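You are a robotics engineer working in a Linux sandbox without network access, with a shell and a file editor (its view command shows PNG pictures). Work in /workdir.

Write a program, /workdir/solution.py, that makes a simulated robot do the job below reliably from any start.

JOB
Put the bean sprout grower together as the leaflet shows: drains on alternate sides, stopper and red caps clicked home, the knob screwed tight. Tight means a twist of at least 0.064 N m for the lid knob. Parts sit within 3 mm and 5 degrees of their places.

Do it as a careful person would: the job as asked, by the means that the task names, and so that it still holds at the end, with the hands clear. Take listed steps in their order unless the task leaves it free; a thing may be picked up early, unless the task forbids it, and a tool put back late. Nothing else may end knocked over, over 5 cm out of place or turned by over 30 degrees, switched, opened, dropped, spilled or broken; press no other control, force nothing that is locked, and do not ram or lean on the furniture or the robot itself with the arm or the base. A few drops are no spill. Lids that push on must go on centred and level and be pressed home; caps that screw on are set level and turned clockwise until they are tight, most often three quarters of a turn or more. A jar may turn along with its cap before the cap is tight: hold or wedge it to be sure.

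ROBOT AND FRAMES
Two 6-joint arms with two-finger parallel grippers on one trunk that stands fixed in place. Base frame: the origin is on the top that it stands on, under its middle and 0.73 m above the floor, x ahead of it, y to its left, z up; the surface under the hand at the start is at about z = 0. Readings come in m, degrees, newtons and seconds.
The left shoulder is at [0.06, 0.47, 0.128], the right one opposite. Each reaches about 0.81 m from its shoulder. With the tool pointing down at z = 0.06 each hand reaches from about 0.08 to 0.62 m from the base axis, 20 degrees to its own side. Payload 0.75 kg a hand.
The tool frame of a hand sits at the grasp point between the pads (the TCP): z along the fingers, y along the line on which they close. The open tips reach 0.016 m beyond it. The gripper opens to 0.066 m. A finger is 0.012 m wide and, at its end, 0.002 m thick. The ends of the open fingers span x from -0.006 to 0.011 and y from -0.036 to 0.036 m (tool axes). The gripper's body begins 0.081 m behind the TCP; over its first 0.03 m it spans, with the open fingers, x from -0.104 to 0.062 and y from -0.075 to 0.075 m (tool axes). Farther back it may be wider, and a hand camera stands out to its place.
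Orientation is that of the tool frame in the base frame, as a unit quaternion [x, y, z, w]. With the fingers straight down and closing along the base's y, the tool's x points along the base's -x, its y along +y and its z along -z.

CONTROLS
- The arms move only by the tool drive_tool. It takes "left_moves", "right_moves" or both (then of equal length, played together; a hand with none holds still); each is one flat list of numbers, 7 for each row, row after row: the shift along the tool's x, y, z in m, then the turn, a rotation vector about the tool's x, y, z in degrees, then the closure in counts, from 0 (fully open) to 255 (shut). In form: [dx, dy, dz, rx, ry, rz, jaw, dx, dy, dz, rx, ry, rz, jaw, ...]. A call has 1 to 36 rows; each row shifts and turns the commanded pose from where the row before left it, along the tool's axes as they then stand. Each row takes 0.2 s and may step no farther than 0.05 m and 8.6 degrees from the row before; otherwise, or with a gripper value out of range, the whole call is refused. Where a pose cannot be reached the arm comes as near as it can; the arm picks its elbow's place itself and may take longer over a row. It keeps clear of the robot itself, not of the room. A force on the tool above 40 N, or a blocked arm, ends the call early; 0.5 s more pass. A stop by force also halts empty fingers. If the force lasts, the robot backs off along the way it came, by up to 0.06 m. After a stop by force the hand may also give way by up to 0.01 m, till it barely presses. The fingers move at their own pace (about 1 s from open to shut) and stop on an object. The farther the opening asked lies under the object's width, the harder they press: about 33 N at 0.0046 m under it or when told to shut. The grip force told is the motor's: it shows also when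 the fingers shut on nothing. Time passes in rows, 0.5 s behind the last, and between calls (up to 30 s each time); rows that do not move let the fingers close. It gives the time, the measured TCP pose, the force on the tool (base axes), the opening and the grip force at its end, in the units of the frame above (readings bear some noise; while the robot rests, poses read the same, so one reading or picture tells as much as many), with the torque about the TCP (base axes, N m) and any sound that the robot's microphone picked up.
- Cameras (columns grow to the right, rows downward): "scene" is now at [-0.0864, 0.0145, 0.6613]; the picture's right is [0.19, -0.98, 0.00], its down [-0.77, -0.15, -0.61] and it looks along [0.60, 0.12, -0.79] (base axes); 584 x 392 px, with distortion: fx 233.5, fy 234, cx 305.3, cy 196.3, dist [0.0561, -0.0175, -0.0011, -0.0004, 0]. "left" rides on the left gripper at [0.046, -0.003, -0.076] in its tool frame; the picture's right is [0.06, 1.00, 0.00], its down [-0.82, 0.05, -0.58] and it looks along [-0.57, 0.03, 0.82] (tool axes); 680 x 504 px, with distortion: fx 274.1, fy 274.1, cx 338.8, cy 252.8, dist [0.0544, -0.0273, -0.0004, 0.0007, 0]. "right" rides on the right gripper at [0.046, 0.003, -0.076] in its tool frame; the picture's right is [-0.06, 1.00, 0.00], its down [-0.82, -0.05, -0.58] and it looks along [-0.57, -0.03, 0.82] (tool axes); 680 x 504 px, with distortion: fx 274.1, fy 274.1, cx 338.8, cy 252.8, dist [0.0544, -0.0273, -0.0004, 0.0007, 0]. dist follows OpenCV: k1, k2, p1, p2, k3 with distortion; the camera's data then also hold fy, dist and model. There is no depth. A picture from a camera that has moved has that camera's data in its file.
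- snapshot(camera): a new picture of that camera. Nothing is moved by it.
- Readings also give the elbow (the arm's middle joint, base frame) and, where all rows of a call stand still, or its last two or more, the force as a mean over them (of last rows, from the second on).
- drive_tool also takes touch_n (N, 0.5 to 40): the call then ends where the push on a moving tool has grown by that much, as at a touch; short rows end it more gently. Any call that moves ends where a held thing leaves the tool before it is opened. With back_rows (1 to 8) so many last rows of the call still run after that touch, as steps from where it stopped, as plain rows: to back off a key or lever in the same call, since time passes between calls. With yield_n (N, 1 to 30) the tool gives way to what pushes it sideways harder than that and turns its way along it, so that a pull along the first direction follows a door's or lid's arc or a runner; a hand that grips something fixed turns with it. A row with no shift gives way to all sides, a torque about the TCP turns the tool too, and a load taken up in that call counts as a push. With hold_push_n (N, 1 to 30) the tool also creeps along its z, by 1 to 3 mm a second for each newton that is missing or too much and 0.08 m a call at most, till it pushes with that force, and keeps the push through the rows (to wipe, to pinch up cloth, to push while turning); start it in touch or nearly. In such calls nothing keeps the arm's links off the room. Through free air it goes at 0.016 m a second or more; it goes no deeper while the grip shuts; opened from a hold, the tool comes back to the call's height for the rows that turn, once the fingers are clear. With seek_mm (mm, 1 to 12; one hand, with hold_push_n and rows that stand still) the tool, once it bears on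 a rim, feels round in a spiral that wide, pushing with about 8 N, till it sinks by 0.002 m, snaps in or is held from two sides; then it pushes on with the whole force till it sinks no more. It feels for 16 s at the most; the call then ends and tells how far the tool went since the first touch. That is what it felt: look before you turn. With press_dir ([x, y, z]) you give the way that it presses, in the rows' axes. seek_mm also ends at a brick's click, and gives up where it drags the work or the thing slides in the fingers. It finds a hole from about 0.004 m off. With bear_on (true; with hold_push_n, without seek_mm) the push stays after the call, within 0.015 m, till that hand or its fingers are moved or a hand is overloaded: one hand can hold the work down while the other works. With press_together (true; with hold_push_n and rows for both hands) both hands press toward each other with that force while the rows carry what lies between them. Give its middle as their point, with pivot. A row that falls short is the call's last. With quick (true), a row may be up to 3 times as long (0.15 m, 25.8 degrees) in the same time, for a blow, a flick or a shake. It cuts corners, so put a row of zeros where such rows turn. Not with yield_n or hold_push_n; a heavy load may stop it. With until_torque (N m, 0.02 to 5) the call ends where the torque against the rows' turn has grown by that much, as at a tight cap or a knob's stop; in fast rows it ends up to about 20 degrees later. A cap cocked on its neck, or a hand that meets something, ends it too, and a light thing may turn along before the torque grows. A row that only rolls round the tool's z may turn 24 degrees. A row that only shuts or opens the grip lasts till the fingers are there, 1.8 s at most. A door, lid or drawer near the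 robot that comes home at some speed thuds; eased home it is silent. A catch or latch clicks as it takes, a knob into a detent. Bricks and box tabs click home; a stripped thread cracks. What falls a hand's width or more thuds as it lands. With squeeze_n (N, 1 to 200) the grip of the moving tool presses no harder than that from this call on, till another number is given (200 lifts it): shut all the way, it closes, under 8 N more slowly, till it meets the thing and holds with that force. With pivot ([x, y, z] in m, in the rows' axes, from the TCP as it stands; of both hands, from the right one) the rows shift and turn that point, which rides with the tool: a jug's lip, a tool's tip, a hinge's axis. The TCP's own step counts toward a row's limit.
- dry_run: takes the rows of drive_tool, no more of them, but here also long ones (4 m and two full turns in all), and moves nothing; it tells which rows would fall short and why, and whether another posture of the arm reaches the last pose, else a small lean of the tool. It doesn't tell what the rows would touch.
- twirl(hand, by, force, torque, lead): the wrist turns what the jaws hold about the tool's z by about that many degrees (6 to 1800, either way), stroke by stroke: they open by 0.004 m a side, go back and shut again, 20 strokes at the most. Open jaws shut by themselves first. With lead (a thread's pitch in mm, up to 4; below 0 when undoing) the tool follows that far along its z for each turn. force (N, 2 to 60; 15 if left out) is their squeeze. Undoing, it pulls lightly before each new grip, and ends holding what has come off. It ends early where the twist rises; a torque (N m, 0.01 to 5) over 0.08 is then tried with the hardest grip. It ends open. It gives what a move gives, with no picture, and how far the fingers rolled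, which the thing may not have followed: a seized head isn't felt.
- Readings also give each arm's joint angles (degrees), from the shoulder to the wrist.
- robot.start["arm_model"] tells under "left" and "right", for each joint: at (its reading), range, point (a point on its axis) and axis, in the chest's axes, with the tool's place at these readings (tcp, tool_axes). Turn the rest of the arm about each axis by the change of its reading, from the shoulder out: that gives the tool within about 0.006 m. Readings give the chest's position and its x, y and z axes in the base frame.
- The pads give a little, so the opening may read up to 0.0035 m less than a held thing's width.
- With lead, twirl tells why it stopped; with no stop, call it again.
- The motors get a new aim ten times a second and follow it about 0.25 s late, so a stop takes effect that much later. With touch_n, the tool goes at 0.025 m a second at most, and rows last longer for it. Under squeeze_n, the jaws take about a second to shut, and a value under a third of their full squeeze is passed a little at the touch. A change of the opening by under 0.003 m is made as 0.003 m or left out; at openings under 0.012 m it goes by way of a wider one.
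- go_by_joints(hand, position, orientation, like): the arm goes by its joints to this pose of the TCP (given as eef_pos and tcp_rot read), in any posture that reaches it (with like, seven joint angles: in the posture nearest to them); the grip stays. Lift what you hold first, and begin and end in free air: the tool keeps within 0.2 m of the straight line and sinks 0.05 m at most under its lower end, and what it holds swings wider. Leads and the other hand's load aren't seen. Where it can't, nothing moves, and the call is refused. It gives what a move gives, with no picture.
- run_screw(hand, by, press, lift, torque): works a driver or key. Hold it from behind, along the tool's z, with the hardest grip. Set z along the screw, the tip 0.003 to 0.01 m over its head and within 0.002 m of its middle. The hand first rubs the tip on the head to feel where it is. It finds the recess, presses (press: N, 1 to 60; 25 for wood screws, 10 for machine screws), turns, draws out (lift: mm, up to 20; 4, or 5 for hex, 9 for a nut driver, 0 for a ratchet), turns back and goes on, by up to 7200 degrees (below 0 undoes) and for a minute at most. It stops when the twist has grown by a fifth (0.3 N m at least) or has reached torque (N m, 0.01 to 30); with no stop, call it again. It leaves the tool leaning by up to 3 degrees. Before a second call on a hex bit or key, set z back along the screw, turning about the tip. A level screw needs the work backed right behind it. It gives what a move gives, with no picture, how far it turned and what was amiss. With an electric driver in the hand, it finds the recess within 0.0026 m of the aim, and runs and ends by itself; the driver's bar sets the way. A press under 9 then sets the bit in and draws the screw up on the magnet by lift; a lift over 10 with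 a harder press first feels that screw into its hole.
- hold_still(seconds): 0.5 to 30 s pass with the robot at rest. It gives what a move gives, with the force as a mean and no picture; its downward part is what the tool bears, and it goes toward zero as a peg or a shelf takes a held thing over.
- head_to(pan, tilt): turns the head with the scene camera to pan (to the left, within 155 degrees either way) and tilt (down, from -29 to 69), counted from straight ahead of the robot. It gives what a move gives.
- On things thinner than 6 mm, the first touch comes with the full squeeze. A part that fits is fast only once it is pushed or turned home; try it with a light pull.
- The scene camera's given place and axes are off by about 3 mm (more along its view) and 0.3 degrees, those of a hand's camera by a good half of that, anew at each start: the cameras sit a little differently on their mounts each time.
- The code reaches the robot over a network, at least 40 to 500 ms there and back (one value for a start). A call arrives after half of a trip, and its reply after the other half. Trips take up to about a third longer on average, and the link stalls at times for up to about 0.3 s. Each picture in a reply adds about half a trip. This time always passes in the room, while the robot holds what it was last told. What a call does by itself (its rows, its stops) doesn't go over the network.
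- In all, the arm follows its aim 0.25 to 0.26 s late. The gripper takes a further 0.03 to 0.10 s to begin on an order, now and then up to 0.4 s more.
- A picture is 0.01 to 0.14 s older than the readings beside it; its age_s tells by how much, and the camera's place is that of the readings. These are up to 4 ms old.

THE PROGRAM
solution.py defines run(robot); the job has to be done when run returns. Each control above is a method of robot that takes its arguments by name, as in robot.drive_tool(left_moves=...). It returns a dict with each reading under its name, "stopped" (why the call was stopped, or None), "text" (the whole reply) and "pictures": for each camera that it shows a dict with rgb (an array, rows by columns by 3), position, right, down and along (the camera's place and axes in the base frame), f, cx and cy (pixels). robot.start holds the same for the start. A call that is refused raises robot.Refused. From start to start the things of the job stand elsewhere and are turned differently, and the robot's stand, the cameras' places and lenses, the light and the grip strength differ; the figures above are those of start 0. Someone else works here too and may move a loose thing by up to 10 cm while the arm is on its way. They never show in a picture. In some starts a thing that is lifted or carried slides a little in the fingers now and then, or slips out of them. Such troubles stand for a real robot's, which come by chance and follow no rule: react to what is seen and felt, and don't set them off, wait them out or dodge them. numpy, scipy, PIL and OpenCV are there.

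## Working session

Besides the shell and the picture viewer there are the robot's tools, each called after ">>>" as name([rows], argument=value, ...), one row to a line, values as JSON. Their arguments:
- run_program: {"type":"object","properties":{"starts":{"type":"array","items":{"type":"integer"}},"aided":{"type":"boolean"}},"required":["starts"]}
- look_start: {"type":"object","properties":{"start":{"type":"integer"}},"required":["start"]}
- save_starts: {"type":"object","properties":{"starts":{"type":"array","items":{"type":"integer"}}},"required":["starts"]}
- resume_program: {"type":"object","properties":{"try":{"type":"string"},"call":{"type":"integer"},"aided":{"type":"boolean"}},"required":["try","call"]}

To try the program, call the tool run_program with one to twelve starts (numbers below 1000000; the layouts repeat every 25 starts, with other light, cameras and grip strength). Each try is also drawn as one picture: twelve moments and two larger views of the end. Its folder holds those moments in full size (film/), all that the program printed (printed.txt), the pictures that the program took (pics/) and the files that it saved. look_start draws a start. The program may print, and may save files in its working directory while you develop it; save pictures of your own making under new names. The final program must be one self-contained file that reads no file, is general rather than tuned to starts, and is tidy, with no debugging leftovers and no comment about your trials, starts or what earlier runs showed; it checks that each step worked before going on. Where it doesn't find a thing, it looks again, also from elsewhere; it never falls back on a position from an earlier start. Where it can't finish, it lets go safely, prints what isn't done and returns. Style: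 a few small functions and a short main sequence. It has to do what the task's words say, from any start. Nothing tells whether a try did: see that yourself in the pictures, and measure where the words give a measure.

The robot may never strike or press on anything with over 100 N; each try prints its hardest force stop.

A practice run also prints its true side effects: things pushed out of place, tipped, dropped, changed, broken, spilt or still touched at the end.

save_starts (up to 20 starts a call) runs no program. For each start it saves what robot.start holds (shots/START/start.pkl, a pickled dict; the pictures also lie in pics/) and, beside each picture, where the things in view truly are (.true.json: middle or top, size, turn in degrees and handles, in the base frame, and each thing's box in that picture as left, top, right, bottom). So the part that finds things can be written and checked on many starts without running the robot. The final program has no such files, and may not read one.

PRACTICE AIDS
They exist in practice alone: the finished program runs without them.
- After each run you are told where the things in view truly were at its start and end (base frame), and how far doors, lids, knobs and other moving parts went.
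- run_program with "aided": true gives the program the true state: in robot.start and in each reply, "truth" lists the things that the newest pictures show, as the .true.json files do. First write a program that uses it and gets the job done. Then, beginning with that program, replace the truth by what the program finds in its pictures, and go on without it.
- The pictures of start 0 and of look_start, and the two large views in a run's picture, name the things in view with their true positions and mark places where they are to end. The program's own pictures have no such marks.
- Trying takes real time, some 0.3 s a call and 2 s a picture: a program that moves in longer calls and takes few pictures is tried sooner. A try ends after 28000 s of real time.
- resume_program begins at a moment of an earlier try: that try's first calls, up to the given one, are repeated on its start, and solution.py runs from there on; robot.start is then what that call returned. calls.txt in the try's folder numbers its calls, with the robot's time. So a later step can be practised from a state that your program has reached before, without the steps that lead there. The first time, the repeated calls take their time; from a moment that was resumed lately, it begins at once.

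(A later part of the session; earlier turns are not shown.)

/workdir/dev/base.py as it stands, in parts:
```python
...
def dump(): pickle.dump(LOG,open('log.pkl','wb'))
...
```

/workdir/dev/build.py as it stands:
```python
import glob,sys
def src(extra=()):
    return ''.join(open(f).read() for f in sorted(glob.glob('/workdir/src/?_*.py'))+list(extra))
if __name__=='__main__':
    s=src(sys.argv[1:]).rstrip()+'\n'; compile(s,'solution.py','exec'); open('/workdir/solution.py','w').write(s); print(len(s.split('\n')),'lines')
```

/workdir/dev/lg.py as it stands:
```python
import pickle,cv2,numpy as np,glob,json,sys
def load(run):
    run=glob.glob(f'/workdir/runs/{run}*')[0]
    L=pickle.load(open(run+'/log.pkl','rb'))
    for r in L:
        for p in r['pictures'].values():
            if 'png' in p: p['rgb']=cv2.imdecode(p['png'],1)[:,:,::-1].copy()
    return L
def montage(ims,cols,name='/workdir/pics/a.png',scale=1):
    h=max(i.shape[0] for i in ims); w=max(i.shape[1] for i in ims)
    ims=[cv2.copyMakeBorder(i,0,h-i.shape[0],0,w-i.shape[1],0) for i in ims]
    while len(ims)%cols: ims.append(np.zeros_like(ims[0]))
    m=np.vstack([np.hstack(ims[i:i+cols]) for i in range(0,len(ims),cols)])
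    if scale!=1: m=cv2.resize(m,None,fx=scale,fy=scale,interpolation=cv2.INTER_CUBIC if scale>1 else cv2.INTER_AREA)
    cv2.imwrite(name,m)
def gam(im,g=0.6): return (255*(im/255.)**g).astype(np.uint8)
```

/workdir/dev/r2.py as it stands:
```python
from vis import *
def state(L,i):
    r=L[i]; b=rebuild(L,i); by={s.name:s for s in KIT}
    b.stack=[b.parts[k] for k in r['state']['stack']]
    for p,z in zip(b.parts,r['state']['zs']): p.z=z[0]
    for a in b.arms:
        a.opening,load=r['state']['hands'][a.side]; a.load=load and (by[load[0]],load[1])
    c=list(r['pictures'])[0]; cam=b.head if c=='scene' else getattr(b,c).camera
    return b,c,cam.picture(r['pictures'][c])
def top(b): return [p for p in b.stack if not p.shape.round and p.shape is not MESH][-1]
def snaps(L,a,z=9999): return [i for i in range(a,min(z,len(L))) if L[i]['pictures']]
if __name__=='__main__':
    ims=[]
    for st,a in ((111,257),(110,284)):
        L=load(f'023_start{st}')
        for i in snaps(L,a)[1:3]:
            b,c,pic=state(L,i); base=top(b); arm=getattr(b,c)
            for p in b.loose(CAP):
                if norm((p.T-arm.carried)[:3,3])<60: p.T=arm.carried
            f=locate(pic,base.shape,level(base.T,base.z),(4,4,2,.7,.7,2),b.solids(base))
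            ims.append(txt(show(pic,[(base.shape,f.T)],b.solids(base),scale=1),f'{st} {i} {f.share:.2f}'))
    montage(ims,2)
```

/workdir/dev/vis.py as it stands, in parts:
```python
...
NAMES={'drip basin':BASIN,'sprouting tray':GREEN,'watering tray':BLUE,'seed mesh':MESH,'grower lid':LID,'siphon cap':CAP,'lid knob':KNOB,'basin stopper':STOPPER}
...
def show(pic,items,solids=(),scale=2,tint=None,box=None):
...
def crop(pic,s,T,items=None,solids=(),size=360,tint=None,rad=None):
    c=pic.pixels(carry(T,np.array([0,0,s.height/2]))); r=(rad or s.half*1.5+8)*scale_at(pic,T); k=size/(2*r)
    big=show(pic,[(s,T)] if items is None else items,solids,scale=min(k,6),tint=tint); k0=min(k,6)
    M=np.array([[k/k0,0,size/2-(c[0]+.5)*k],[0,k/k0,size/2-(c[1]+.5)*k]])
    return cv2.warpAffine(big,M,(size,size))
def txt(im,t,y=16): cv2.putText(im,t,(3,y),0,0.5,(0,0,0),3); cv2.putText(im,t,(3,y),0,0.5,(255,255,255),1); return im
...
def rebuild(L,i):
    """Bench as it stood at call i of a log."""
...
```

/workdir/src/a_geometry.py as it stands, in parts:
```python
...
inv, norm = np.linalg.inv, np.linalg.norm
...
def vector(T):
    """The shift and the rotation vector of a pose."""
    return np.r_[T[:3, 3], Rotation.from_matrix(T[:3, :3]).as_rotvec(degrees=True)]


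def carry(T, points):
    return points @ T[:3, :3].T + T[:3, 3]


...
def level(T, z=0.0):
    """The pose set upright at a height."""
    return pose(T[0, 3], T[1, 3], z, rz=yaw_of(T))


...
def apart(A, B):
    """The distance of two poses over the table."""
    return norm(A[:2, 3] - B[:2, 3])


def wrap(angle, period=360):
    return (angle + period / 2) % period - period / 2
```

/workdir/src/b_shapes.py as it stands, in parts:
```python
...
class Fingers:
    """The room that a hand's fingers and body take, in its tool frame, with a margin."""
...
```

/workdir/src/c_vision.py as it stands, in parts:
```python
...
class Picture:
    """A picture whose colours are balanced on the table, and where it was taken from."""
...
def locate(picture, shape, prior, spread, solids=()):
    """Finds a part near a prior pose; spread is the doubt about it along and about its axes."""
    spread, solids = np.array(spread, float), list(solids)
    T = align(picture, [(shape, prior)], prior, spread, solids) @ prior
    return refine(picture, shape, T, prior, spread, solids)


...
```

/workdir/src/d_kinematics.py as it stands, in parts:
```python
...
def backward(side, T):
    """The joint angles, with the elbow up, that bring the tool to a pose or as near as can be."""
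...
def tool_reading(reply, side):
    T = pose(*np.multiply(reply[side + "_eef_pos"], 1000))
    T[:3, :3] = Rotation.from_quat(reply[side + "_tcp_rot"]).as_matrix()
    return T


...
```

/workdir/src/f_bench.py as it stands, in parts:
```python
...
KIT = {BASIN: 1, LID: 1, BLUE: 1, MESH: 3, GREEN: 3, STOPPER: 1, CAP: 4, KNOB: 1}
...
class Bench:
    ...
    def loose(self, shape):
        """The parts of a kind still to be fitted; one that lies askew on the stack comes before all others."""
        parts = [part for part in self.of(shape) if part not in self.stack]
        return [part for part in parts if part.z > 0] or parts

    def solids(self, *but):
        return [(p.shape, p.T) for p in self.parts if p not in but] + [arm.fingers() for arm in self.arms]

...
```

```bash
cd /workdir/dev; cat vis.py; sed -n 187,290p ../runs/023_start118/notes.txt | cut -c1-200
```

```text
from lg import *
import build, time
exec(compile(build.src(),'sol','exec'))
np.set_printoptions(precision=2,suppress=True,linewidth=170)
NAMES={'drip basin':BASIN,'sprouting tray':GREEN,'watering tray':BLUE,'seed mesh':MESH,'grower lid':LID,'siphon cap':CAP,'lid knob':KNOB,'basin stopper':STOPPER}
def truth(things):
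    return [(NAMES[t['name']],pose(t['centre'][0]*1e3,t['centre'][1]*1e3,t['foot_top_z'][0]*1e3,rz=t['yaw'])) for t in things if t['name'] in NAMES]
def start(n): return pickle.load(open(f'/workdir/shots/{n}/start.pkl','rb'))
def tru(n,c='scene'): return truth(json.load(open(f'/workdir/shots/{n}/pics/000_{c}.true.json'))['things'])
def alltru(n):
    out=[]
    for c in('scene','left','right'):
        for s,T in tru(n,c):
            if not any(s is s2 and apart(T,T2)<3 for s2,T2 in out): out.append((s,T))
    return out
def show(pic,items,solids=(),scale=2,tint=None,box=None):
    base=np.clip(pic.rgb[:,:,::-1],0,1)**0.75 if tint is None else np.dstack([np.clip(pic.tint(*tint)*0.8+0.4,0,1)]*3)
    im=cv2.resize((base*255).astype(np.uint8),None,fx=scale,fy=scale,interpolation=cv2.INTER_CUBIC)
    for s,T in items:
        P,N,o=seen_edges(pic,s,T,[x for x in solids if not(x[0] is s and norm((x[1]-T)[:3,3])<25)])
        if len(P)==0: continue
        uv=pic.pixels(carry(T,P)); off,st=find_steps(pic,s,T,(P,N,o),1.5,True)
        for u,a,b in zip(uv,off,st):
            cv2.circle(im,tuple(np.round(((u+.5)*scale-.5)*8).astype(int).tolist()),9,(255,0,255) if abs(a)<.6 and b>.012 else (0,255,255),-1,cv2.LINE_AA,3)
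    if box is not None: im=im[max(0,int(box[1]*scale)):int(box[3]*scale),max(0,int(box[0]*scale)):int(box[2]*scale)]
    return im
def crop(pic,s,T,items=None,solids=(),size=360,tint=None,rad=None):
    c=pic.pixels(carry(T,np.array([0,0,s.height/2]))); r=(rad or s.half*1.5+8)*scale_at(pic,T); k=size/(2*r)
    big=show(pic,[(s,T)] if items is None else items,solids,scale=min(k,6),tint=tint); k0=min(k,6)
    M=np.array([[k/k0,0,size/2-(c[0]+.5)*k],[0,k/k0,size/2-(c[1]+.5)*k]])
    return cv2.warpAffine(big,M,(size,size))
def txt(im,t,y=16): cv2.putText(im,t,(3,y),0,0.5,(0,0,0),3); cv2.putText(im,t,(3,y),0,0.5,(255,255,255),1); return im
class Fake:
    def __init__(s,start): s.start=start
def own(cam,pic,w=66): return [(Fingers(w),pic.place@inv(cam.mount))]
def replay(run):
    L=load(run); out=[]; last={}
    for i,r in enumerate(L):
        for k in('left_grip_width','right_grip_width'):
            if k in r: last[k]=r[k]*1000
        for c,p in r['pictures'].items(): out.append((i,c,p,last.get(c+'_grip_width'),r['tag']))
    return L,out
def note(*a): pass
def rebuild(L,i):
    """Bench as it stood at call i of a log."""
    b=Bench(Fake(L[0])); st=L[i]['state']; by={s.name:s for s in KIT}
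    b.parts=[Part(by[n],T) for n,T in st['parts']]
    for c in(b.head,b.left.camera,b.right.camera): c.errors=st['errors'][c.name]
    for a in b.arms: a.joints,a.command,a.band,a.width=st['arms'][a.side]
    for r in L[1:i]:
        if 'scene' in r['pictures'] and r['call']=='snapshot': b.overviews.append(b.head.picture(r['pictures']['scene'])); break
    b.map_clutter(); return b
def true_near(*a): pass
===== green tray 204
plan 20.421039832374174 left [ 245.99  326.45    0.     -0.     -0.   -103.22] grip 0.0 0.0 place 180.0
  travel left 11 cost 0.0
  find green tray [ 0.16 -1.85 -0.73 -0.44  0.41  0.4 ] share 0.98 count 184 score 0.79
  pipe marks {0: 91, 90: 21, 180: 16, 270: 20}
plan 20.421039832374174 left [ 244.15  326.72   -0.73    0.06    0.69 -102.82] grip 0.0 0.0 place 180.0
  travel left 13 cost 0.0
  find green tray [ 0.    0.18 -0.37 -0.15  0.26 -0.16] share 0.87 count 80 score 0.68
  at grip [ 0.8  -0.56 -0.57  0.    0.08 -0.25]
  closed 2.2
  travel left 6 cost 0.0
  travel right 11 cost 0.0
  find green tray [-1.07  0.52 -1.9   0.47 -0.56  0.35] share 0.76 count 96 score 0.35
  travel left 7 cost 0.0
  find green tray [ 2.38 -2.26 -1.93  0.35 -0.06  0.34] share 0.76 count 148 score 0.35
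    aim [ 3.69 -1.87  0.02  0.35  0.06  0.26] gap 4.5
    aim [ 0.51  1.32  0.02  0.3  -0.14 -0.08] gap 1.5
    aim [-1.47 -1.35 -0.03 -0.38  0.41 -0.15] gap 2.0
    aim [ 0.2   0.72  0.01  0.15 -0.16 -0.16] gap 1.2
  find green tray [ 1.95 -2.84  2.77 -0.1  -0.57  0.09] share 0.77 count 150 score 0.24
    aim [ 2.16 -2.11  0.   -0.13 -0.45 -0.07] gap 4.0
    aim [-0.59 -1.36 -0.02  0.04  0.03 -0.48] gap 3.9
    aim [ 0.81 -0.24  0.01  0.47 -0.06  0.  ] gap 4.8
    aim [ 0.8  -0.02  0.01  0.49 -0.08  0.16] gap 4.6
  find green tray [-2.58  3.2  -2.92 -0.7   0.49  0.49] share 0.83 count 85 score 0.39
    aim [-1.81  3.18  0.01 -0.03  0.12  0.66] gap 1.7
    aim [ 0.56 -0.46  0.   -0.06  0.3  -0.14] gap 6.0
  landing [ 0.56 -0.46  0.   -0.06  0.3  -0.14] <291 39 158 yaw -89 tilt 1>
  find green tray [-1.55  2.04 -1.49 -1.11 -0.14 -0.01] share 0.47 count 47 score 0.16
  sunk [-1.83  3.16  7.7   0.08 -0.05  0.66] [ 1.03  0.99  0.55 -0.14  0.53 -0.16] <293 39 147 yaw -89 tilt 0>
  travel left 2 cost 0.0
  find green tray [ 0.92 -0.29  0.47  0.86 -1.09 -0.58] share 0.80 count 147 score 0.37
    aim [ 2.96 -0.54  0.02  1.   -1.22 -0.41] gap 4.2
    aim [-0.53 -0.14 -0.01  1.23 -0.38  0.07] gap 2.0
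  find green tray [ 1.72 -0.86  2.3   1.37 -0.76 -2.26] share 0.65 count 103 score 0.22
    aim [ 1.2  -1.03  0.    2.46 -0.9  -2.2 ] gap 4.3
    aim [ 0.77  1.4   0.02  0.12  0.08 -0.24] gap 6.8
    aim [-0.37 -0.38 -0.01 -0.45  0.69  0.18] gap 8.0
  find green tray [-0.4  -0.86 -0.26 -0.28  0.13  0.54] share 0.57 count 110 score 0.21
    aim [-0.77 -1.25 -0.02 -0.71  0.8   0.72] gap 7.8
    aim [-0.34 -1.35 -0.01 -0.78  0.34  0.15] gap 6.4
    aim [-1.07 -0.73 -0.02 -0.5   0.36 -0.18] gap 5.7
    aim [ 0.33  0.69  0.01 -0.3   0.02 -0.18] gap 6.4
  landing [ 0.33  0.69  0.01 -0.3   0.02 -0.18] <295 41 156 yaw -87 tilt 2>
  find green tray [-1.79  1.3  -0.54 -2.2  -0.08  1.24] share 0.84 count 162 score 0.34
  sunk [-0.7   3.07 10.06 -2.26 -0.36  0.74] [ 1.07  1.75 10.61 -0.05 -0.29 -0.5 ] <296 41 155 yaw -87 tilt 3>
  find green tray [-1.47  1.33 -0.46 -2.27 -0.28  1.51] share 0.82 count 159 score 0.33
  sunk [-0.66  2.43  9.61 -1.92 -0.48  0.83] [ 0.79  1.09 10.07  0.36 -0.21 -0.68] <296 41 155 yaw -87 tilt 2>
  find green tray [-1.55  1.32 -0.68 -2.58 -0.52  1.63] share 0.92 count 99 score 0.38
  sunk [-0.81  2.59  8.97 -1.83 -0.64  0.93] [ 0.72  1.24  9.64  0.76 -0.13 -0.69] <295 41 155 yaw -87 tilt 2>
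  find green tray [-1.62  0.99 -0.27 -2.69 -0.65  1.28] share 0.91 count 98 score 0.37
  sunk [-0.69  5.06  8.9  -1.45 -0.62  0.57] [ 0.91  4.04  9.15  1.25  0.03 -0.7 ] <298 41 155 yaw -88 tilt 2>
  travel left 2 cost 0.0
  find green tray [-0.94  1.47 -1.32 -1.41 -0.36  1.83] share 0.82 count 160 score 0.32
    aim [-0.71  1.38  0.   -1.49 -0.3   1.64] gap 4.3
    aim [ 1.64 -0.83  0.01  0.47 -0.38 -0.29] gap 3.7
    aim [ 0.04 -0.09 -0.    0.57  0.26 -0.28] gap 6.2
  find green tray [-0.07 -0.   -0.46  0.17 -0.   -0.19] share 0.78 count 136 score 0.33
  landing [-0.04 -0.1  -0.    0.76  0.21 -0.47] <292 40 157 yaw -89 tilt 1>
  find green tray [ 0.08 -0.5   0.74 -1.06 -0.94 -0.12] share 0.72 count 71 score 0.28
  sunk [ 0.26  1.85  7.17  0.06 -0.63 -0.6 ] [ 0.18  2.36  6.44  1.13  0.3  -0.47] <294 40 153 yaw -89 tilt 0>
  travel left 2 cost 0.0
  find green tray [ 0.19 -0.16  0.16 -0.14 -0.74  0.18] share 0.75 count 132 score 0.26
    aim [-1.05  0.89 -0.    0.24 -0.77 -0.04] gap 6.4
    aim [ 0.56  0.66  0.01  0.17 -1.28  0.04] gap 3.8
  find green tray [ 2.47 -2.66  2.7  -0.25 -0.6  -0.12] share 0.82 count 146 score 0.25
    aim [ 3.   -1.98  0.01 -0.25 -1.6  -0.08] gap 6.5
    aim [ 2.2   1.07  0.03  0.45 -0.45 -0.17] gap 8.5
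    aim [ 1.71  0.98  0.02  0.31 -0.15 -0.16] gap 8.2
    aim [-0.03  0.29  0.    0.03  0.33 -0.14] gap 8.9
  find green tray [-2.28  2.95 -2.63  0.37  0.59  0.11] share 0.84 count 144 score 0.39
    aim [-2.34  3.22  0.    0.56  0.66 -0.04] gap 6.3
    aim [ 0.65  1.62  0.02  0.2  -0.11  0.05] gap 6.7
    aim [ 0.84  0.81  0.01  0.03 -0.09  0.06] gap 6.9
    aim [-0.57 -0.56 -0.01 -0.37  0.19 -0.  ] gap 7.9
  landing [-0.57 -0.56 -0.01 -0.37  0.19 -0.  ] <291 41 159 yaw -88 tilt 0>
  find green tray [ 1.69 -2.46  1.4   0.11 -1.89 -1.36] share 0.47 count 46 score 0.11
  sunk [-2.43  3.15 12.26  0.96  0.04 -0.03] [ 0.33 -1.44  2.3  -0.49  0.38 -0.01] <291 40 148 yaw -88 tilt 1>
  TROUBLE the green tray does not go in 275
  travel right 11 cost 0.0
  travel left 17 cost 0.0
  travel left 9 cost 0.0
plan 20.821494722818233 left [ 245.34  325.96    0.     -0.     -0.   -102.6 ] grip 0.0 0.0 place 180.0
  travel left 9 cost 0.0
  find green tray [-2.02  1.   -0.51 -0.18  0.2   0.28] share 0.87 count 78 score 0.69
  at grip [ 0.61 -0.41 -0.72 -0.08  0.01  0.09]
  closed 2.2
  travel left 6 cost 0.0
  travel right 11 cost 0.0
  find green tray [ 0.36  0.26 -0.75  0.47 -0.14  0.24] share 0.64 count 72 score 0.27
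  travel left 7 cost 0.0
  find green tray [ 2.24 -1.81 -1.78  0.48 -0.09  0.  ] share 0.77 count 148 score 0.27
    aim [ 4.51 -2.19 -0.01  0.31 -0.26  0.  ] gap 5.1
    aim [ 1.43  1.59  0.02  0.05 -0.16  0.25] gap 5.3
    aim [-1.27 -0.24 -0.   -0.39  0.37 -0.15] gap 7.2
    aim [-0.56 -0.06 -0.   -0.23  0.03 -0.15] gap 7.0
  find green tray [ 1.17 -1.57  1.66  0.46 -0.27 -0.49] share 0.67 count 127 score 0.23
    aim [ 0.61 -1.61 -0.01  0.12 -0.08 -0.64] gap 8.7
    aim [-0.26 -0.13 -0.    0.31  0.24  0.09] gap 9.5
  find green tray [-1.72  1.57 -1.1  -0.5   0.42  0.26] share 0.82 count 153 score 0.27
    aim [-1.99  1.44  0.01 -0.11  0.54  0.35] gap 8.4
    aim [-0.48  0.3   0.   -0.59  0.08 -0.04] gap 9.4
  landing [-0.48  0.3   0.   -0.59  0.08 -0.04] <292 42 162 yaw -88 tilt 1>
  find green tray [ 1.02 -1.61  0.91 -0.53 -1.35  0.15] share 0.66 count 72 score 0.21
```

```bash
cd /workdir/dev; for s in 100 103 105 106 107 108 110 111 113 114 117 118; do echo -n "$s: "; grep -E "=====|TROUBLE" ../runs/023_start$s/notes.txt | cut -c1-70 | sed 's/===== //; s/  TROUBLE/ !!/' | tr '\n' ';' | cut -c1-700; echo; done
```

```text
100: stopper 34;green tray 55;mesh 83;cap 106;green tray 124;mesh 158;cap 180;green tray 201;mesh 250;cap 270;blue tray 298;cap 330;lid 354;knob 378; !! the right arm has not got there (out of reach) 406; !! the left arm has not got there (stopped in row 25 (left hand; !! the right arm has not got there (stopped in row 21 (right ha; !! no knob is seen well enough to be taken 506; !! no knob is seen well enough to be taken 656;

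103: stopper 33;green tray 68;mesh 116;cap 134;green tray 152;mesh 180;cap 201;green tray 224; !! the green tray is not seen in the hand 239;mesh 274;cap 298;blue tray 332;cap 358;lid 392;knob 418; !! the right arm has not got there (out of reach) 445; !! the left arm has not got there (stopped in row 22 (left hand; !! the left arm has not got there (stopped in row 23 (left hand; !! no knob is seen well enough to be taken 591; !! no knob is seen well enough to be taken 738;

105: stopper 32;green tray 64;mesh 86;cap 106;green tray 132;mesh 154;cap 178;green tray 202;mesh 235;cap 257;blue tray 277;cap 302;lid 331;knob 353; !! the right arm has not got there (out of reach) 377; !! the right arm has not got there (stopped in row 27 (right ha; !! the left arm has not got there (stopped in row 21 (left hand; !! the left arm has not got there (stopped in row 7 (left hand); !! the left arm has not got there (stopped in row 13 (left hand;

106: stopper 33; !! the basin is not to be seen 69; !! the basin is not to be seen 110; !! the basin is not to be seen 151; !! the basin is not to be seen 193; !! the basin is not to be seen 235;

107: stopper 34;green tray 62;mesh 88;cap 112;green tray 135;mesh 165;cap 185;green tray 203;mesh 230;cap 254; !! the left arm has not got there (stopped in row 19 (left hand;blue tray 321;cap 353;lid 380;knob 403; !! the right arm has not got there (out of reach) 427; !! the left arm has not got there (stopped in row 24 (left hand; !! the right arm has not got there (stopped in row 1 (right han; !! the knob is not in the fingers 496; !! no knob is seen well enough to be taken 564;

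108: stopper 35; !! the stopper is not seen in the hand 43; !! the stopper is not seen in the hand 57;green tray 94;mesh 118;cap 141;green tray 160;mesh 180;cap 204;green tray 227;mesh 252;cap 279;blue tray 312;cap 332; !! no hand can reach it 332; !! no hand can reach it 333; !! no hand can reach it 333; !! no hand can reach it 333; !! no hand can reach it 333;

110: stopper 33;green tray 70;mesh 94; !! the mesh does not sit 116;cap 142;green tray 166;mesh 194;cap 218;green tray 237;mesh 262;cap 284; !! the left arm has not got there (stopped in row 21 (left hand; !! the left arm has not got there (stopped in row 19 (left hand; !! the left arm has not got there (stopped in row 20 (left hand; !! the left arm has not got there (stopped in row 21 (left hand;blue tray 461; !! the blue tray does not go in 521;cap 568;lid 600;knob 622; !! the right arm has not got there (out of reach) 655; !! the left arm has not got there (stopped in row 25 (left hand; !! the right arm has not got there (stopped in row 1 (right han; !! no knob is seen well enough to be taken 

111: stopper 35;green tray 69;mesh 89;cap 111;green tray 128;mesh 155;cap 179;green tray 205;mesh 231;cap 257; !! the left arm has not got there (stopped in row 27 (left hand; !! the left arm has not got there (stopped in row 23 (left hand; !! the left arm has not got there (stopped in row 27 (left hand; !! the left arm has not got there (stopped in row 23 (left hand; !! the right arm has not got there (stopped in row 28 (right ha;

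113: stopper 32;green tray 55;mesh 77;cap 98;green tray 117;mesh 142;cap 163;green tray 204;mesh 241;cap 267; !! the left arm has not got there (stopped in row 27 (left hand; !! the left arm has not got there (stopped in row 27 (left hand; !! the left arm has not got there (stopped in row 27 (left hand;blue tray 403;cap 447;lid 470;knob 491; !! the right arm has not got there (out of reach) 521; !! the left arm has not got there (stopped in row 14 (left hand; !! the right arm has not got there (stopped in row 24 (right ha; !! the right arm has not got there (stopped in row 12 (right ha; !! the right arm has not got there (stopped in row 12 (right ha;

114: stopper 32;green tray 65;mesh 90;cap 110;green tray 132;mesh 157;cap 179;green tray 199; !! the left arm has not got there (stopped in row 5 (left hand); !! the left arm has not got there (stopped in row 4 (left hand); !! the left arm has not got there (stopped in row 4 (left hand); !! the left arm has not got there (stopped in row 4 (left hand); !! the left arm has not got there (stopped in row 4 (left hand);

117: stopper 32;green tray 81;mesh 105;cap 125; !! the cap does not snap in 149;green tray 175;mesh 203;cap 224;green tray 249;mesh 275;cap 303;blue tray 329;cap 350;lid 374;knob 393; !! the right arm has not got there (out of reach) 425; !! the left arm has not got there (stopped in row 22 (left hand; !! no knob is seen well enough to be taken 537; !! no knob is seen well enough to be taken 659; !! the knob is not to be seen 691;

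118: stopper 33;green tray 62;mesh 88;cap 110;green tray 130;mesh 153;cap 177;green tray 204; !! the green tray does not go in 275; !! the green tray does not go in 370;mesh 429;cap 453;blue tray 488;cap 512; !! the left arm has not got there (stopped in row 3 (left hand); !! the cap is not to be seen 550; !! the cap is not to be seen 580; !! the cap is not to be seen 610; !! the cap is not to be seen 640;
```

```bash
cd /workdir/dev; cat > s1.py <<'E'
from r2 import *
L=load('023_start118'); ims=[]
for i in snaps(L,210,275):
    b,c,pic=state(L,i)
    arm=[a for a in b.arms if a.load]
    if not arm: continue
    arm=arm[0]; base=top(b); part=min(b.loose(arm.load[0]),key=lambda p:norm((p.T-arm.carried)[:3,3]))
    part.T=arm.carried
    f=locate(pic,part.shape,arm.carried,(3,3,3,2,2,2),b.solids(part))
    fb=locate(pic,base.shape,base.T,(3,3,2,.7,.7,2),b.solids(base))
    print(i,c,vector(inv(arm.carried)@f.T),round(f.share,2),f.count,'abs',f.T[:3,3],true_near, 'base',vector(inv(base.T)@fb.T),round(fb.share,2),fb.count)
    if len(ims)<6: ims.append(txt(crop(pic,part.shape,f.T,None,b.solids(part),size=520),f'{i} {f.share:.2f}'))
montage(ims,3)
E
python3 s1.py | sed 's/<function.*>//'
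```

```text
216 right [ 3.96 -2.85 -0.57  0.58  0.4   0.74] 0.89 126 abs [211.51 155.26 157.64]  base [ 1.15 -0.66 -3.23 -0.63  0.53  0.22] 0.92 162
218 right [ 2.37 -2.24 -1.93  0.37 -0.05  0.33] 0.79 154 abs [291.62  35.09 133.62]  base [ 0.49 -1.86 -0.35 -0.05  0.43 -1.16] 0.73 75
222 right [-0.32 -0.19  0.06 -0.02 -0.04 -0.01] 0.97 152 abs [293.9   38.95 130.39]  base [-1.12  0.24 -0.24  0.28  2.04 -0.11] 0.89 91
226 right [-2.23  2.72 -2.47 -0.11  0.53 -0.13] 0.88 133 abs [296.02  40.34 131.23]  base [ 0.25  0.5   0.49  0.75 -0.08 -0.25] 0.72 65
229 right [ 0.33 -0.02  1.12  0.52 -0.82 -0.98] 0.78 116 abs [294.35  37.5  124.74]  base [ 1.23 -0.59  0.33 -0.33 -0.13 -1.16] 0.71 63
232 right [ 0.94 -0.33  0.47  0.82 -1.1  -0.57] 0.77 141 abs [292.88  35.82 133.26]  base [ 1.23 -1.13 -0.58 -0.17  0.73 -0.13] 0.63 64
234 right [-0.02  0.02  0.19 -0.16 -0.01 -0.05] 0.81 146 abs [293.23  39.36 131.31]  base [ 1.53 -0.98  2.91  0.07 -0.15 -0.24] 0.6 61
237 right [-1.99  0.66 -2.07 -1.4   0.86  2.25] 0.85 165 abs [293.53  41.24 135.08]  base [ 0.73  0.24  0.73  0.48 -0.1  -0.62] 0.62 61
242 right [-1.77  1.28 -0.54 -2.24 -0.09  1.26] 0.83 161 abs [296.44  39.54 133.14]  base [-0.9   2.91 -2.26 -0.14 -0.05 -0.18] 0.69 68
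245 right [-1.45  1.32 -0.43 -2.27 -0.27  1.52] 0.82 159 abs [295.81  39.49 132.73]  base [ 0.38  0.77  0.38  0.83 -0.14 -0.64] 0.65 60
248 right [-1.46  1.23 -0.39 -2.36 -0.3   1.52] 0.86 165 abs [295.87  39.57 132.35]  base [-0.52  2.22 -1.82  0.65 -0.23 -0.34] 0.68 68
251 right [-1.66  0.98 -0.15 -2.64 -0.4   1.29] 0.86 165 abs [298.41  39.65 132.09]  base [ 0.38  0.95  0.96 -0.4   0.48 -2.03] 0.68 71
255 right [-0.93  1.46 -1.31 -1.42 -0.36  1.84] 0.85 165 abs [294.71  39.56 133.4 ]  base [-1.16  0.93 -1.91  0.1  -0.21  0.03] 0.82 83
258 right [-0.06 -0.01 -0.46  0.16 -0.   -0.19] 0.88 154 abs [293.25  38.86 134.83]  base [-0.6   0.17 -0.29  0.44  0.15 -0.12] 0.86 88
260 right [ 0.08 -0.44  0.83 -0.88 -0.78 -0.1 ] 0.88 150 abs [295.3   38.59 130.34]  base [-0.62  0.05 -3.57  0.83  0.32 -0.42] 0.83 91
263 right [ 0.18 -0.16  0.14 -0.14 -0.73  0.19] 0.86 152 abs [294.21  39.92 135.5 ]  base [-0.81  0.39 -0.87  0.37  0.   -0.16] 0.89 93
265 right [ 0.02  0.17  0.08  0.06  0.08 -0.16] 0.88 156 abs [294.21  38.26 132.95]  base [-0.97  0.72 -0.95  0.6   0.15 -0.21] 0.82 84
269 right [-2.29  2.94 -2.7   0.35  0.57  0.11] 0.88 151 abs [296.5   41.28 135.28]  base [-0.75  0.34 -0.25  0.63  0.26 -0.25] 0.86 89
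274 right [-0.51  0.53 -0.23  0.15 -0.76 -0.21] 0.88 125 abs [292.42  39.   125.18]  base [ 0.05 -1.51 -0.32 -0.26 -0.31 -0.73] 0.85 63
```

View /workdir/pics/a.png

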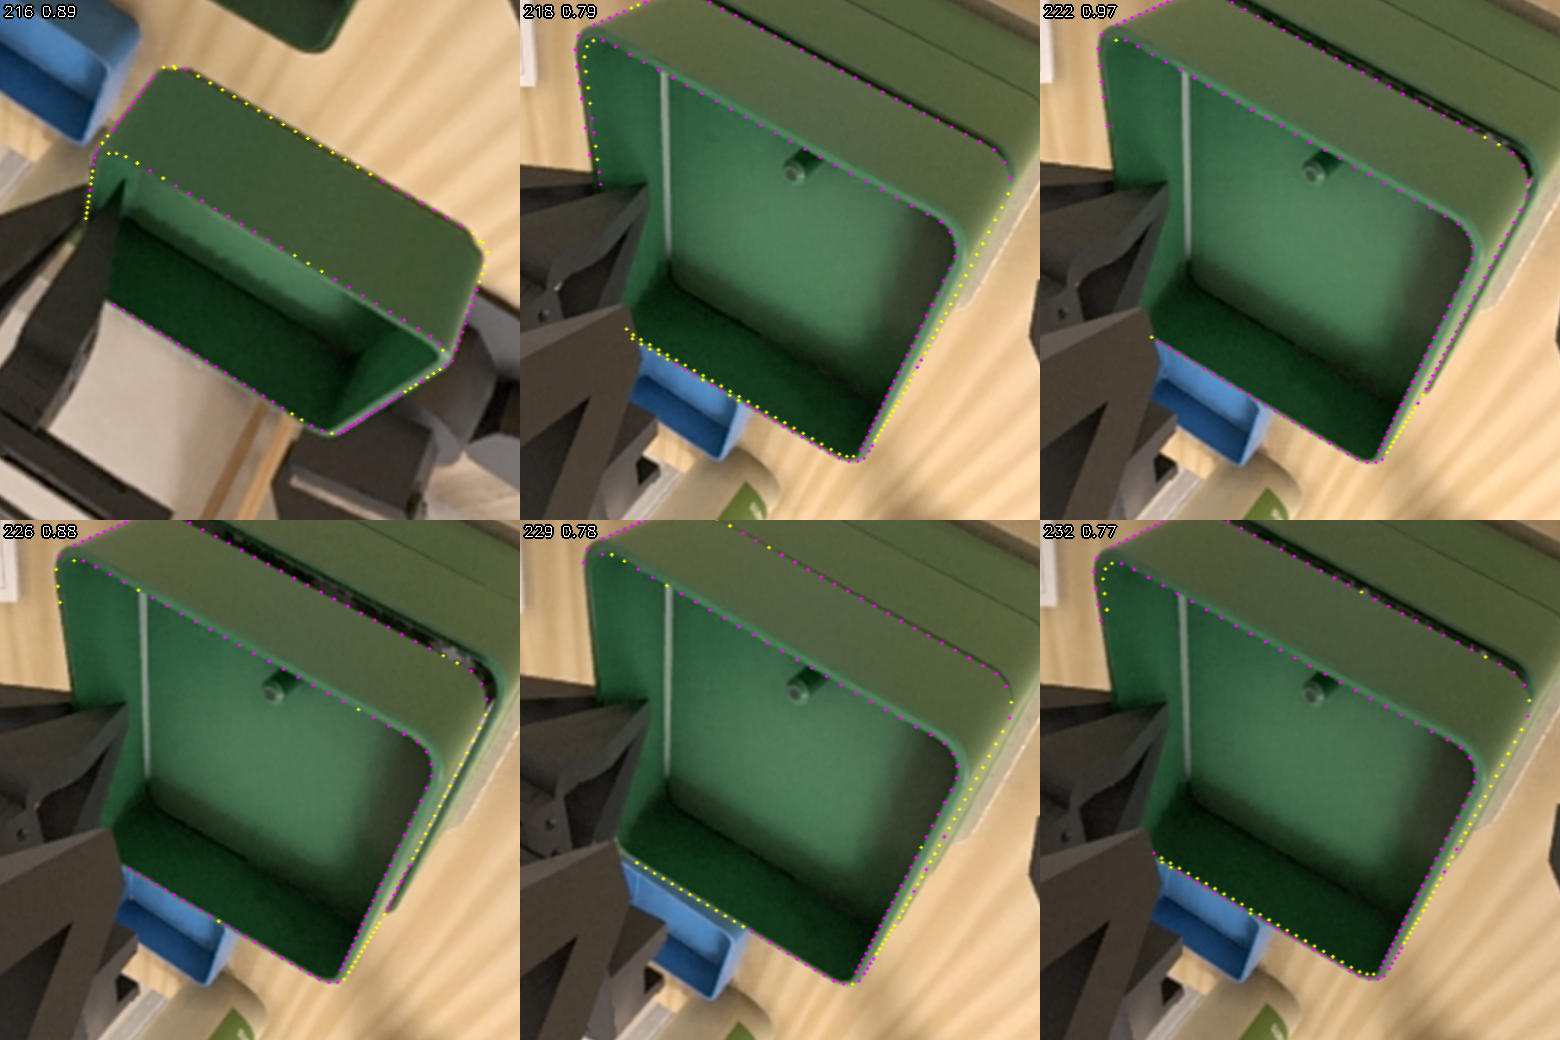

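```bash
cd /workdir/dev; cat > mkhand.py <<'E'
from r2 import *
import pickle,sys
cases=[]
def tn(truth,shape,T):
    c=[t for t in truth if NAMES.get(t['name']) is shape]
    if not c: return None
    t=min(c,key=lambda t:norm(np.array(t['centre'])*1e3-carry(T,np.array([0,0,shape.height/2]))))
    return np.array(t['centre'])*1e3,t['yaw'],t['tilt']
for st in (100,103,105,107,108,110,111,113,114,117,118):
    L=load(f'023_start{st}'); grp=None; g=0
    for i in snaps(L,40):
        s=L[i]['state']; c=list(L[i]['pictures'])[0]
        held=[k for k,h in s['hands'].items() if h[1] and h[1][0] in('green tray','blue tray','lid','mesh')]
        if not held or c==held[0] or c=='scene': grp=None; continue
        b,c,pic=state(L,i); arm=getattr(b,held[0]); base=top(b)
        if not b.loose(arm.load[0]): continue
        part=min(b.loose(arm.load[0]),key=lambda p:norm((p.T-arm.carried)[:3,3])); part.T=arm.carried
        if apart(arm.carried,base.T)>40:
            fb=locate(pic,base.shape,level(base.T,base.z),(4,4,2,.7,.7,2),b.solids(base)); grp=(fb.T,tn(L[i]['truth'],base.shape,base.T),base.shape.name); g+=1; continue
        if grp is None: continue
        t=tn(L[i]['truth'],part.shape,part.T)
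        sol=[(getattr(s_,'name',None) or s_.width,T) for s_,T in b.solids(part)]
        shot=dict(pic.shot); shot['rgb']=cv2.imencode('.png',shot['rgb'])[1]
        cases.append(dict(st=st,i=i,g=g,shot=shot,place=pic.place,gains=getattr(b,c).camera.gains,shape=part.shape.name,prior=arm.carried,solids=sol,base=grp,true=t))
pickle.dump(cases,open('hand.pkl','wb')); print(len(cases)); print(L[i].get('truth',[None])[0])
E
python3 mkhand.py
cat > hb.py <<'E'
from vis import *
import pickle,sys
by={s.name:s for s in KIT}
C=pickle.load(open('hand.pkl','rb'))
def get(c):
    shot=dict(c['shot']); shot['rgb']=cv2.imdecode(shot['rgb'],1)
    return Picture(shot,c['place'],c['gains']),by[c['shape']],[(by[n] if isinstance(n,str) else Fingers(n),T) for n,T in c['solids']]
def err(c,T):
    s=by[c['shape']]; B,tb,bn=c['base']
    return (carry(T,np.array([0,0,s.height/2]))-carry(B,np.array([0,0,by[bn].height/2])))-(c['true'][0]-tb[0])
def one(k):
    c=C[k]; pic,s,sol=get(c); f=locate(pic,s,c['prior'],(3,3,3,2,2,2),sol)
    v=carry(inv(f.T),pic.place[:3,3]); return np.r_[err(c,f.T),f.share,f.count,wrap(np.degrees(np.arctan2(v[1],v[0])),90)]
if __name__=='__main__':
    import multiprocessing as mp
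    cv2.setNumThreads(1); t=time.time()
    R=np.array(mp.Pool(2).map(one,range(len(C)))); print('time',(time.time()-t)*2/len(C)); np.save('hb.npy',R)
    for n in('green tray','blue tray','lid','mesh'):
        m=np.array([c['shape']==n for c in C]); e=norm(R[m,:2],axis=1)
        print(n,m.sum(),'xy pct',np.percentile(e,[50,75,90,97,100]),'z',np.percentile(R[m,2],[3,25,50,75,97]),'share',np.percentile(R[m,3],[0,10,50]),'n>2.2',(e>2.2).sum())
        for lo,hi in((0,12),(12,25),(25,45)):
            mm=m&(abs(R[:,5])>=lo)&(abs(R[:,5])<hi)
            if mm.any(): print('    bearing',lo,mm.sum(),np.percentile(norm(R[mm,:2],axis=1),[50,90]))
    print([(c['st'],c['i'],c['shape'][:2],round(norm(r[:2]),1),round(r[3],2)) for c,r in zip(C,R) if norm(r[:2])>2.5][:40])
E
OMP_NUM_THREADS=1 python3 hb.py | sed 's/np.float64//g'
```

```text
320
{'name': 'drip basin', 'centre': [0.309, -0.008, 0.028], 'size': [0.136, 0.136, 0.055], 'yaw': -123.0, 'tilt': 0, 'foot_top_z': [0.0, 0.055]}
time 0.09284748584032058
green tray 176 xy pct [0.89 1.26 1.7  2.06 3.42] z [-0.64  0.12  0.59  1.06  1.73] share [0.63 0.78 0.86] n>2.2 2
    bearing 0 33 [0.68 1.33]
    bearing 12 29 [1.22 1.93]
    bearing 25 114 [0.87 1.7 ]
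blue tray 53 xy pct [0.54 0.9  1.13 1.46 1.65] z [-0.9   0.06  0.32  0.73  1.1 ] share [0.78 0.81 0.9 ] n>2.2 0
    bearing 0 19 [0.45 1.25]
    bearing 12 11 [0.49 0.91]
    bearing 25 23 [0.67 1.1 ]
lid 20 xy pct [0.86 1.11 1.51 1.61 1.71] z [-0.98 -0.54 -0.32 -0.11  0.76] share [0.93 0.96 1.  ] n>2.2 0
    bearing 0 8 [0.91 1.41]
    bearing 12 3 [1.03 1.44]
    bearing 25 9 [0.77 1.17]
mesh 71 xy pct [0.94 1.35 1.65 1.88 2.28] z [-0.17  0.8   1.37  2.19  3.23] share [0.72 0.8  0.87] n>2.2 1
    bearing 0 2 [0.9  1.28]
    bearing 12 2 [0.85 1.15]
    bearing 25 67 [0.94 1.66]
[(100, 145, 'gr', (3.4), (0.78))]
```

```bash
cd /workdir/dev; cat > s2.py <<'E'
from hb import *
R=np.load('hb.npy')
for c,r in zip(C,R):
    if c['st']==118 and 210<c['i']<300 or norm(r[:2])>1.9: print(c['st'],c['i'],c['shape'],r)
E
python3 s2.py
```

```text
100 72 green tray [ -0.68  -1.83   0.49   0.78 134.   -34.46]
100 145 green tray [ -3.17  -1.28   1.95   0.78 135.   -34.38]
100 218 green tray [  1.05   1.91  -1.97   0.65 121.    34.08]
110 252 green tray [ -0.58  -2.36   1.72   0.86 144.    13.81]
113 73 green tray [ -1.    -1.7    1.27   0.86 173.   -44.66]
113 158 mesh [ -1.66  -1.57   0.09   0.86  79.   -38.77]
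118 218 green tray [ -0.56  -2.05   1.53   0.79 154.   -25.09]
118 222 green tray [ -1.11  -1.2    1.3    0.97 152.   -25.35]
118 226 green tray [ -1.16  -0.94   1.14   0.88 133.   -25.73]
118 229 green tray [ -0.72  -1.65   1.65   0.78 116.   -24.6 ]
118 232 green tray [ -0.53  -1.83   1.16   0.77 141.   -23.7 ]
118 234 green tray [ -1.16  -1.69   1.22   0.81 146.   -24.2 ]
118 237 green tray [ -0.87  -1.29   1.97   0.85 165.   -29.5 ]
118 242 green tray [ -0.61  -1.55   2.03   0.83 161.   -29.37]
118 245 green tray [ -1.38  -1.57   1.62   0.82 159.   -28.92]
118 248 green tray [ -0.44  -1.51   1.24   0.86 165.   -28.65]
118 251 green tray [ -0.98  -1.45   0.99   0.86 165.   -29.02]
118 255 green tray [ -0.75  -1.41   1.3    0.85 165.   -28.61]
118 258 green tray [ -1.1   -1.28   1.73   0.88 154.   -24.1 ]
118 260 green tray [ -0.72  -1.5    1.25   0.88 150.   -25.48]
118 263 green tray [ -0.98  -1.81   1.41   0.86 152.   -24.7 ]
118 265 green tray [ -0.91  -1.41   1.86   0.88 156.   -24.88]
118 269 green tray [ -0.78  -1.     1.19   0.88 151.   -25.53]
118 274 green tray [ -0.37  -1.12   1.08   0.88 125.   -25.5 ]
118 295 green tray [  0.14  -1.13  -0.14   0.83 159.   -25.99]
118 299 green tray [  0.23  -0.83   0.08   0.86 162.   -25.94]
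```

```bash
cd /workdir/dev; ./nt 023 114 "=====" 8 22; python3 stops.py 023 2 114; cat > s3.py <<'E'
from r2 import *
L=load('023_start114'); ims=[]
for i in snaps(L,199,215)[:2]:
    b,c,pic=state(L,i); ims.append(txt(show(pic,[],scale=1),f'{i}'))
ims.append(cv2.resize(L[0]['pictures']['scene']['rgb'][:,:,::-1],(680,504)))
i=snaps(L,1)[0]; ims.append(cv2.resize(L[i]['pictures']['scene']['rgb'][:,:,::-1],(680,504)))
montage(ims,2)
for r in L[200:208]:
    if 'left_eef_pos' in r: print(r['n'],r['left_eef_pos'],np.round(backward('left',tool_reading(r,'left'))),r['left_contact_force'],r['left_grip_width'])
print([(t['name'],t['centre'],t['size']) for t in L[0]['truth'] if t['name'] not in NAMES])
E
python3 s3.py
```

```text
===== green tray 199;plan 21.0 left [260.2 353.3 0. 0 0 -105.2] grip 90.0 4.9 place 180.0; travel right 10 cost 0.0; travel left 13 cost 0.0; find green tray [1.7 -0.2 0.7 -0.2 0.1 0.2] sh 1.0 n 168; pipe marks {0: 72, 180: 18, 270: 25};plan 21.0 left [259.5 351.7 0.7 0 0.3 -104.9] grip 90.0 4.9 place 180.0; travel left 11 cost 0.0; find green tray [0.0 0 0.5 -0.1 -0.1 0.0] sh 0.9 n 129; # 206 drive_tool stopped in row 5 (left hand): the force on the tool passed its limit at 46 N (the readings are from after the stop); the commanded pose is now the measured one ['stops so; TROUBLE the left arm has not got there (stopped in row 5 (left hand): the force on the tool passed its limit at 46 N (the readings are from after the stop); the commanded pose is now the m; travel left 7 cost 0.0; # 207 drive_tool None ['stops so far: 1, the hardest at 46 N'];plan 21.0 left [259.5 351.7 0.5 -0.2 0 -104.9] grip 90.0 4.9 place 180.0; travel left 6 cost 0.0; # 208 drive_tool None ['stops so far: 1, the hardest at 46 N']; find green tray [0.0 -0.2 0.6 0 -0.2 0.0] sh 0.9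 n 127; # 210 drive_tool None ['stops so far: 1, the hardest at 46 N']; # 211 drive_tool stopped in row 4 (left hand): the force on the tool passed its limit at 51 N (the readings are from after the stop); the commanded pose is now the measured one ['stops so; TROUBLE the left arm has not got there (stopped in row 4 (left hand): the force on the tool passed its limit at 51 N (the readings are from after the stop); the commanded pose is now the m; travel left 7 cost 0.0; # 212 drive_tool None ['stops so far: 2, the hardest at 51 N'];

114 206 ['===== green tray 199'] ['pipe marks', 'plan 21.0', 'travel left', 'find green'] left rows 6 row 5 load None from [270 409  62] at [277 408  60] j [-14 -12 137  -1  58  -2] F [3 0 0] other [ 269 -344  296]
114 211 ['===== green tray 199'] ['travel left', '# 208', 'find green', '# 210'] left rows 6 row 4 load None from [272 408  61] at [278 408  60] j [-14 -12 137  -1  57  -2] F [-3  1  0] other [ 269 -344  296]
200 [0.2643, 0.353, 0.295] [-28. -22.  99.  -2. 103.  18.] [0.8, -1.0, 0.8] 0.0659
201 [0.2471, 0.3654, 0.129] [-24. -16. 128.  -6.  80. -72.] [0.6, 0.1, 2.5] 0.0659
203 [0.2726, 0.4096, 0.1074] [-14. -16. 131.  -2.  72.   1.] [-0.1, -0.7, 3.1] 0.0659
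205 [0.2707, 0.4093, 0.0627] [-14. -12. 137.  -2.  61.   1.] [-1.6, -1.3, 7.1] 0.0211
206 [0.2777, 0.4083, 0.0608] [-15. -12. 138.  -2.  58.  -2.] [2.8, -0.3, -0.5] 0.0211
207 [0.2687, 0.3502, 0.2871] [-28. -21. 100.  -2. 102.  17.] [-3.5, 1.7, -5.1] 0.0211
[('sprout grower leaflet', [0.65, -0.049, 0.133], [0.42, 0.193, 0.265])]
```

View /workdir/pics/a.png

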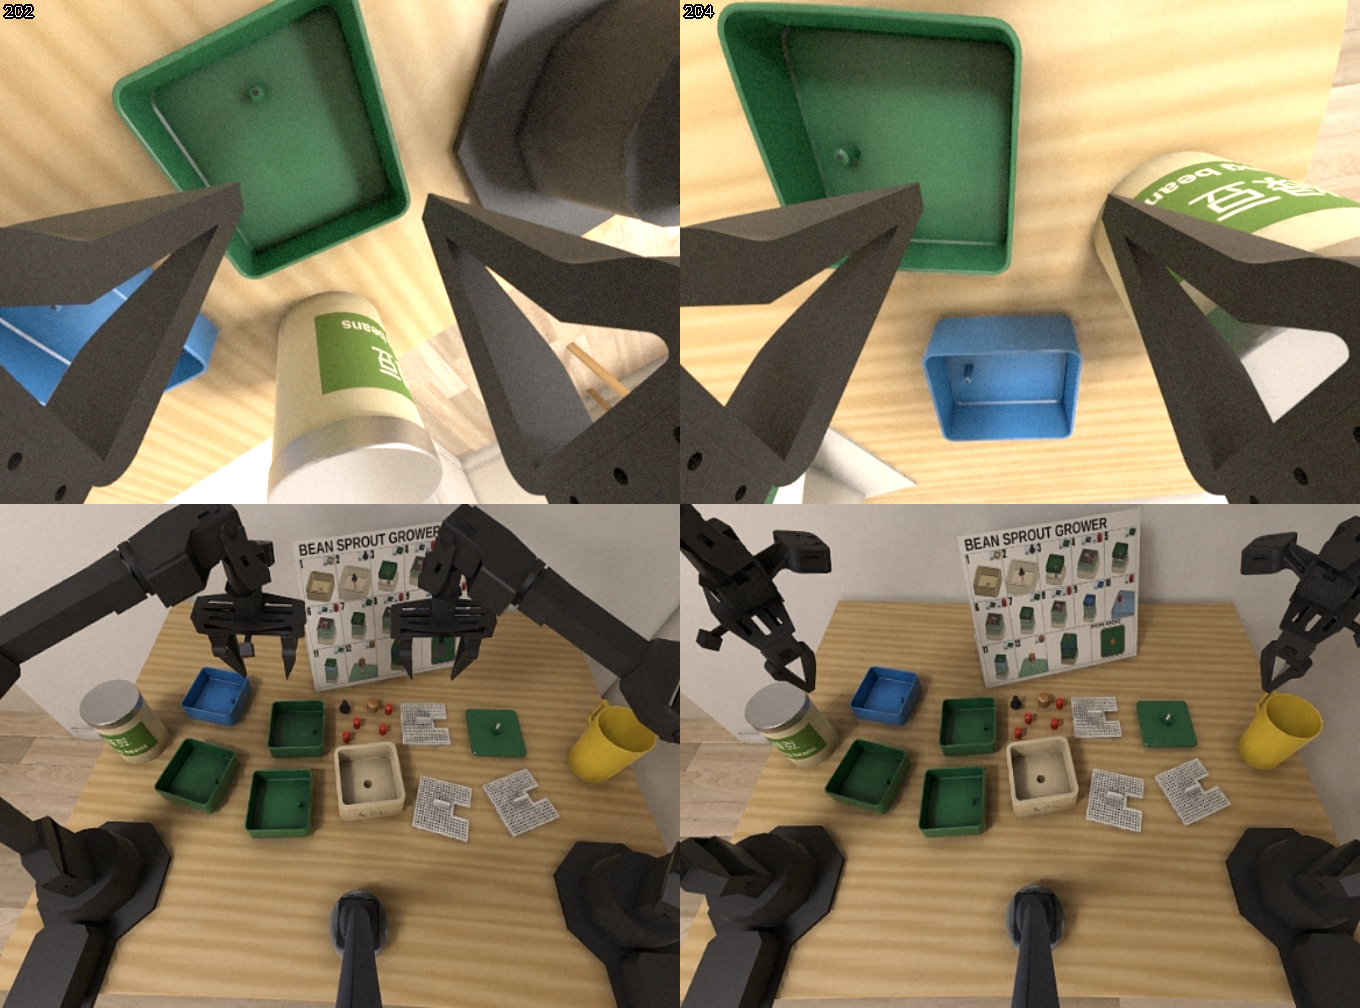

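```bash
cd /workdir/dev; cat > s4.py <<'E'
from r2 import *
ims=[]
for st in (114,108,118,106,103,110):
    L=load(f'023_start{st}'); b=rebuild(L,31)
    pic,d=b.clutter[-1]; im=(np.clip(pic.rgb[:,:,::-1],0,1)*255).astype(np.uint8)
    im[d==0]=im[d==0]*0.5+np.array([128,0,128]); ims.append(txt(im,str(st)))
    if st==114:
        for uv in((128,176),(118,186),(100,180),(60,230),(150,230),(300,280),(420,120)): print(uv,pic.smooth[uv[1],uv[0]],pic.smooth[uv[1],uv[0]]/pic.smooth[uv[1],uv[0],0])
montage(ims,3)
E
python3 s4.py; python3 - <<'E'
import json,glob
S={}
for n in range(25):
    for t in json.load(open(f'/workdir/shots/{n}/pics/000_scene.true.json'))['things']:
        if t['name'] not in('drip basin','sprouting tray','watering tray','seed mesh','grower lid','siphon cap','lid knob','basin stopper'): S.setdefault(t['name'],[]).append((n,[int(x*1e3) for x in t['centre'][:2]],t['size']))
for k,v in S.items(): print(k,len(v),v[0][2],v[1][2],[x[1] for x in v])
E
```

```text
(128, 176) [0.48 0.39 0.26] [1.   0.82 0.55]
(118, 186) [0.22 0.26 0.08] [1.   1.19 0.37]
(100, 180) [0.3  0.36 0.13] [1.   1.21 0.43]
(60, 230) [0.9  0.71 0.48] [1.   0.79 0.53]
(150, 230) [0.23 0.33 0.21] [1.   1.39 0.89]
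(300, 280) [0.8  0.64 0.41] [1.   0.79 0.52]
(420, 120) [0.71 0.56 0.36] [1.   0.79 0.51]
mung bean tin 6 [0.107, 0.107, 0.134] [0.107, 0.107, 0.134] [[342, 510], [342, 460], [342, 510], [342, 510], [342, 510], [342, 510]]Traceback (most recent call last):
  File "<stdin>", line 6, in <module>
IndexError: list index out of range
```

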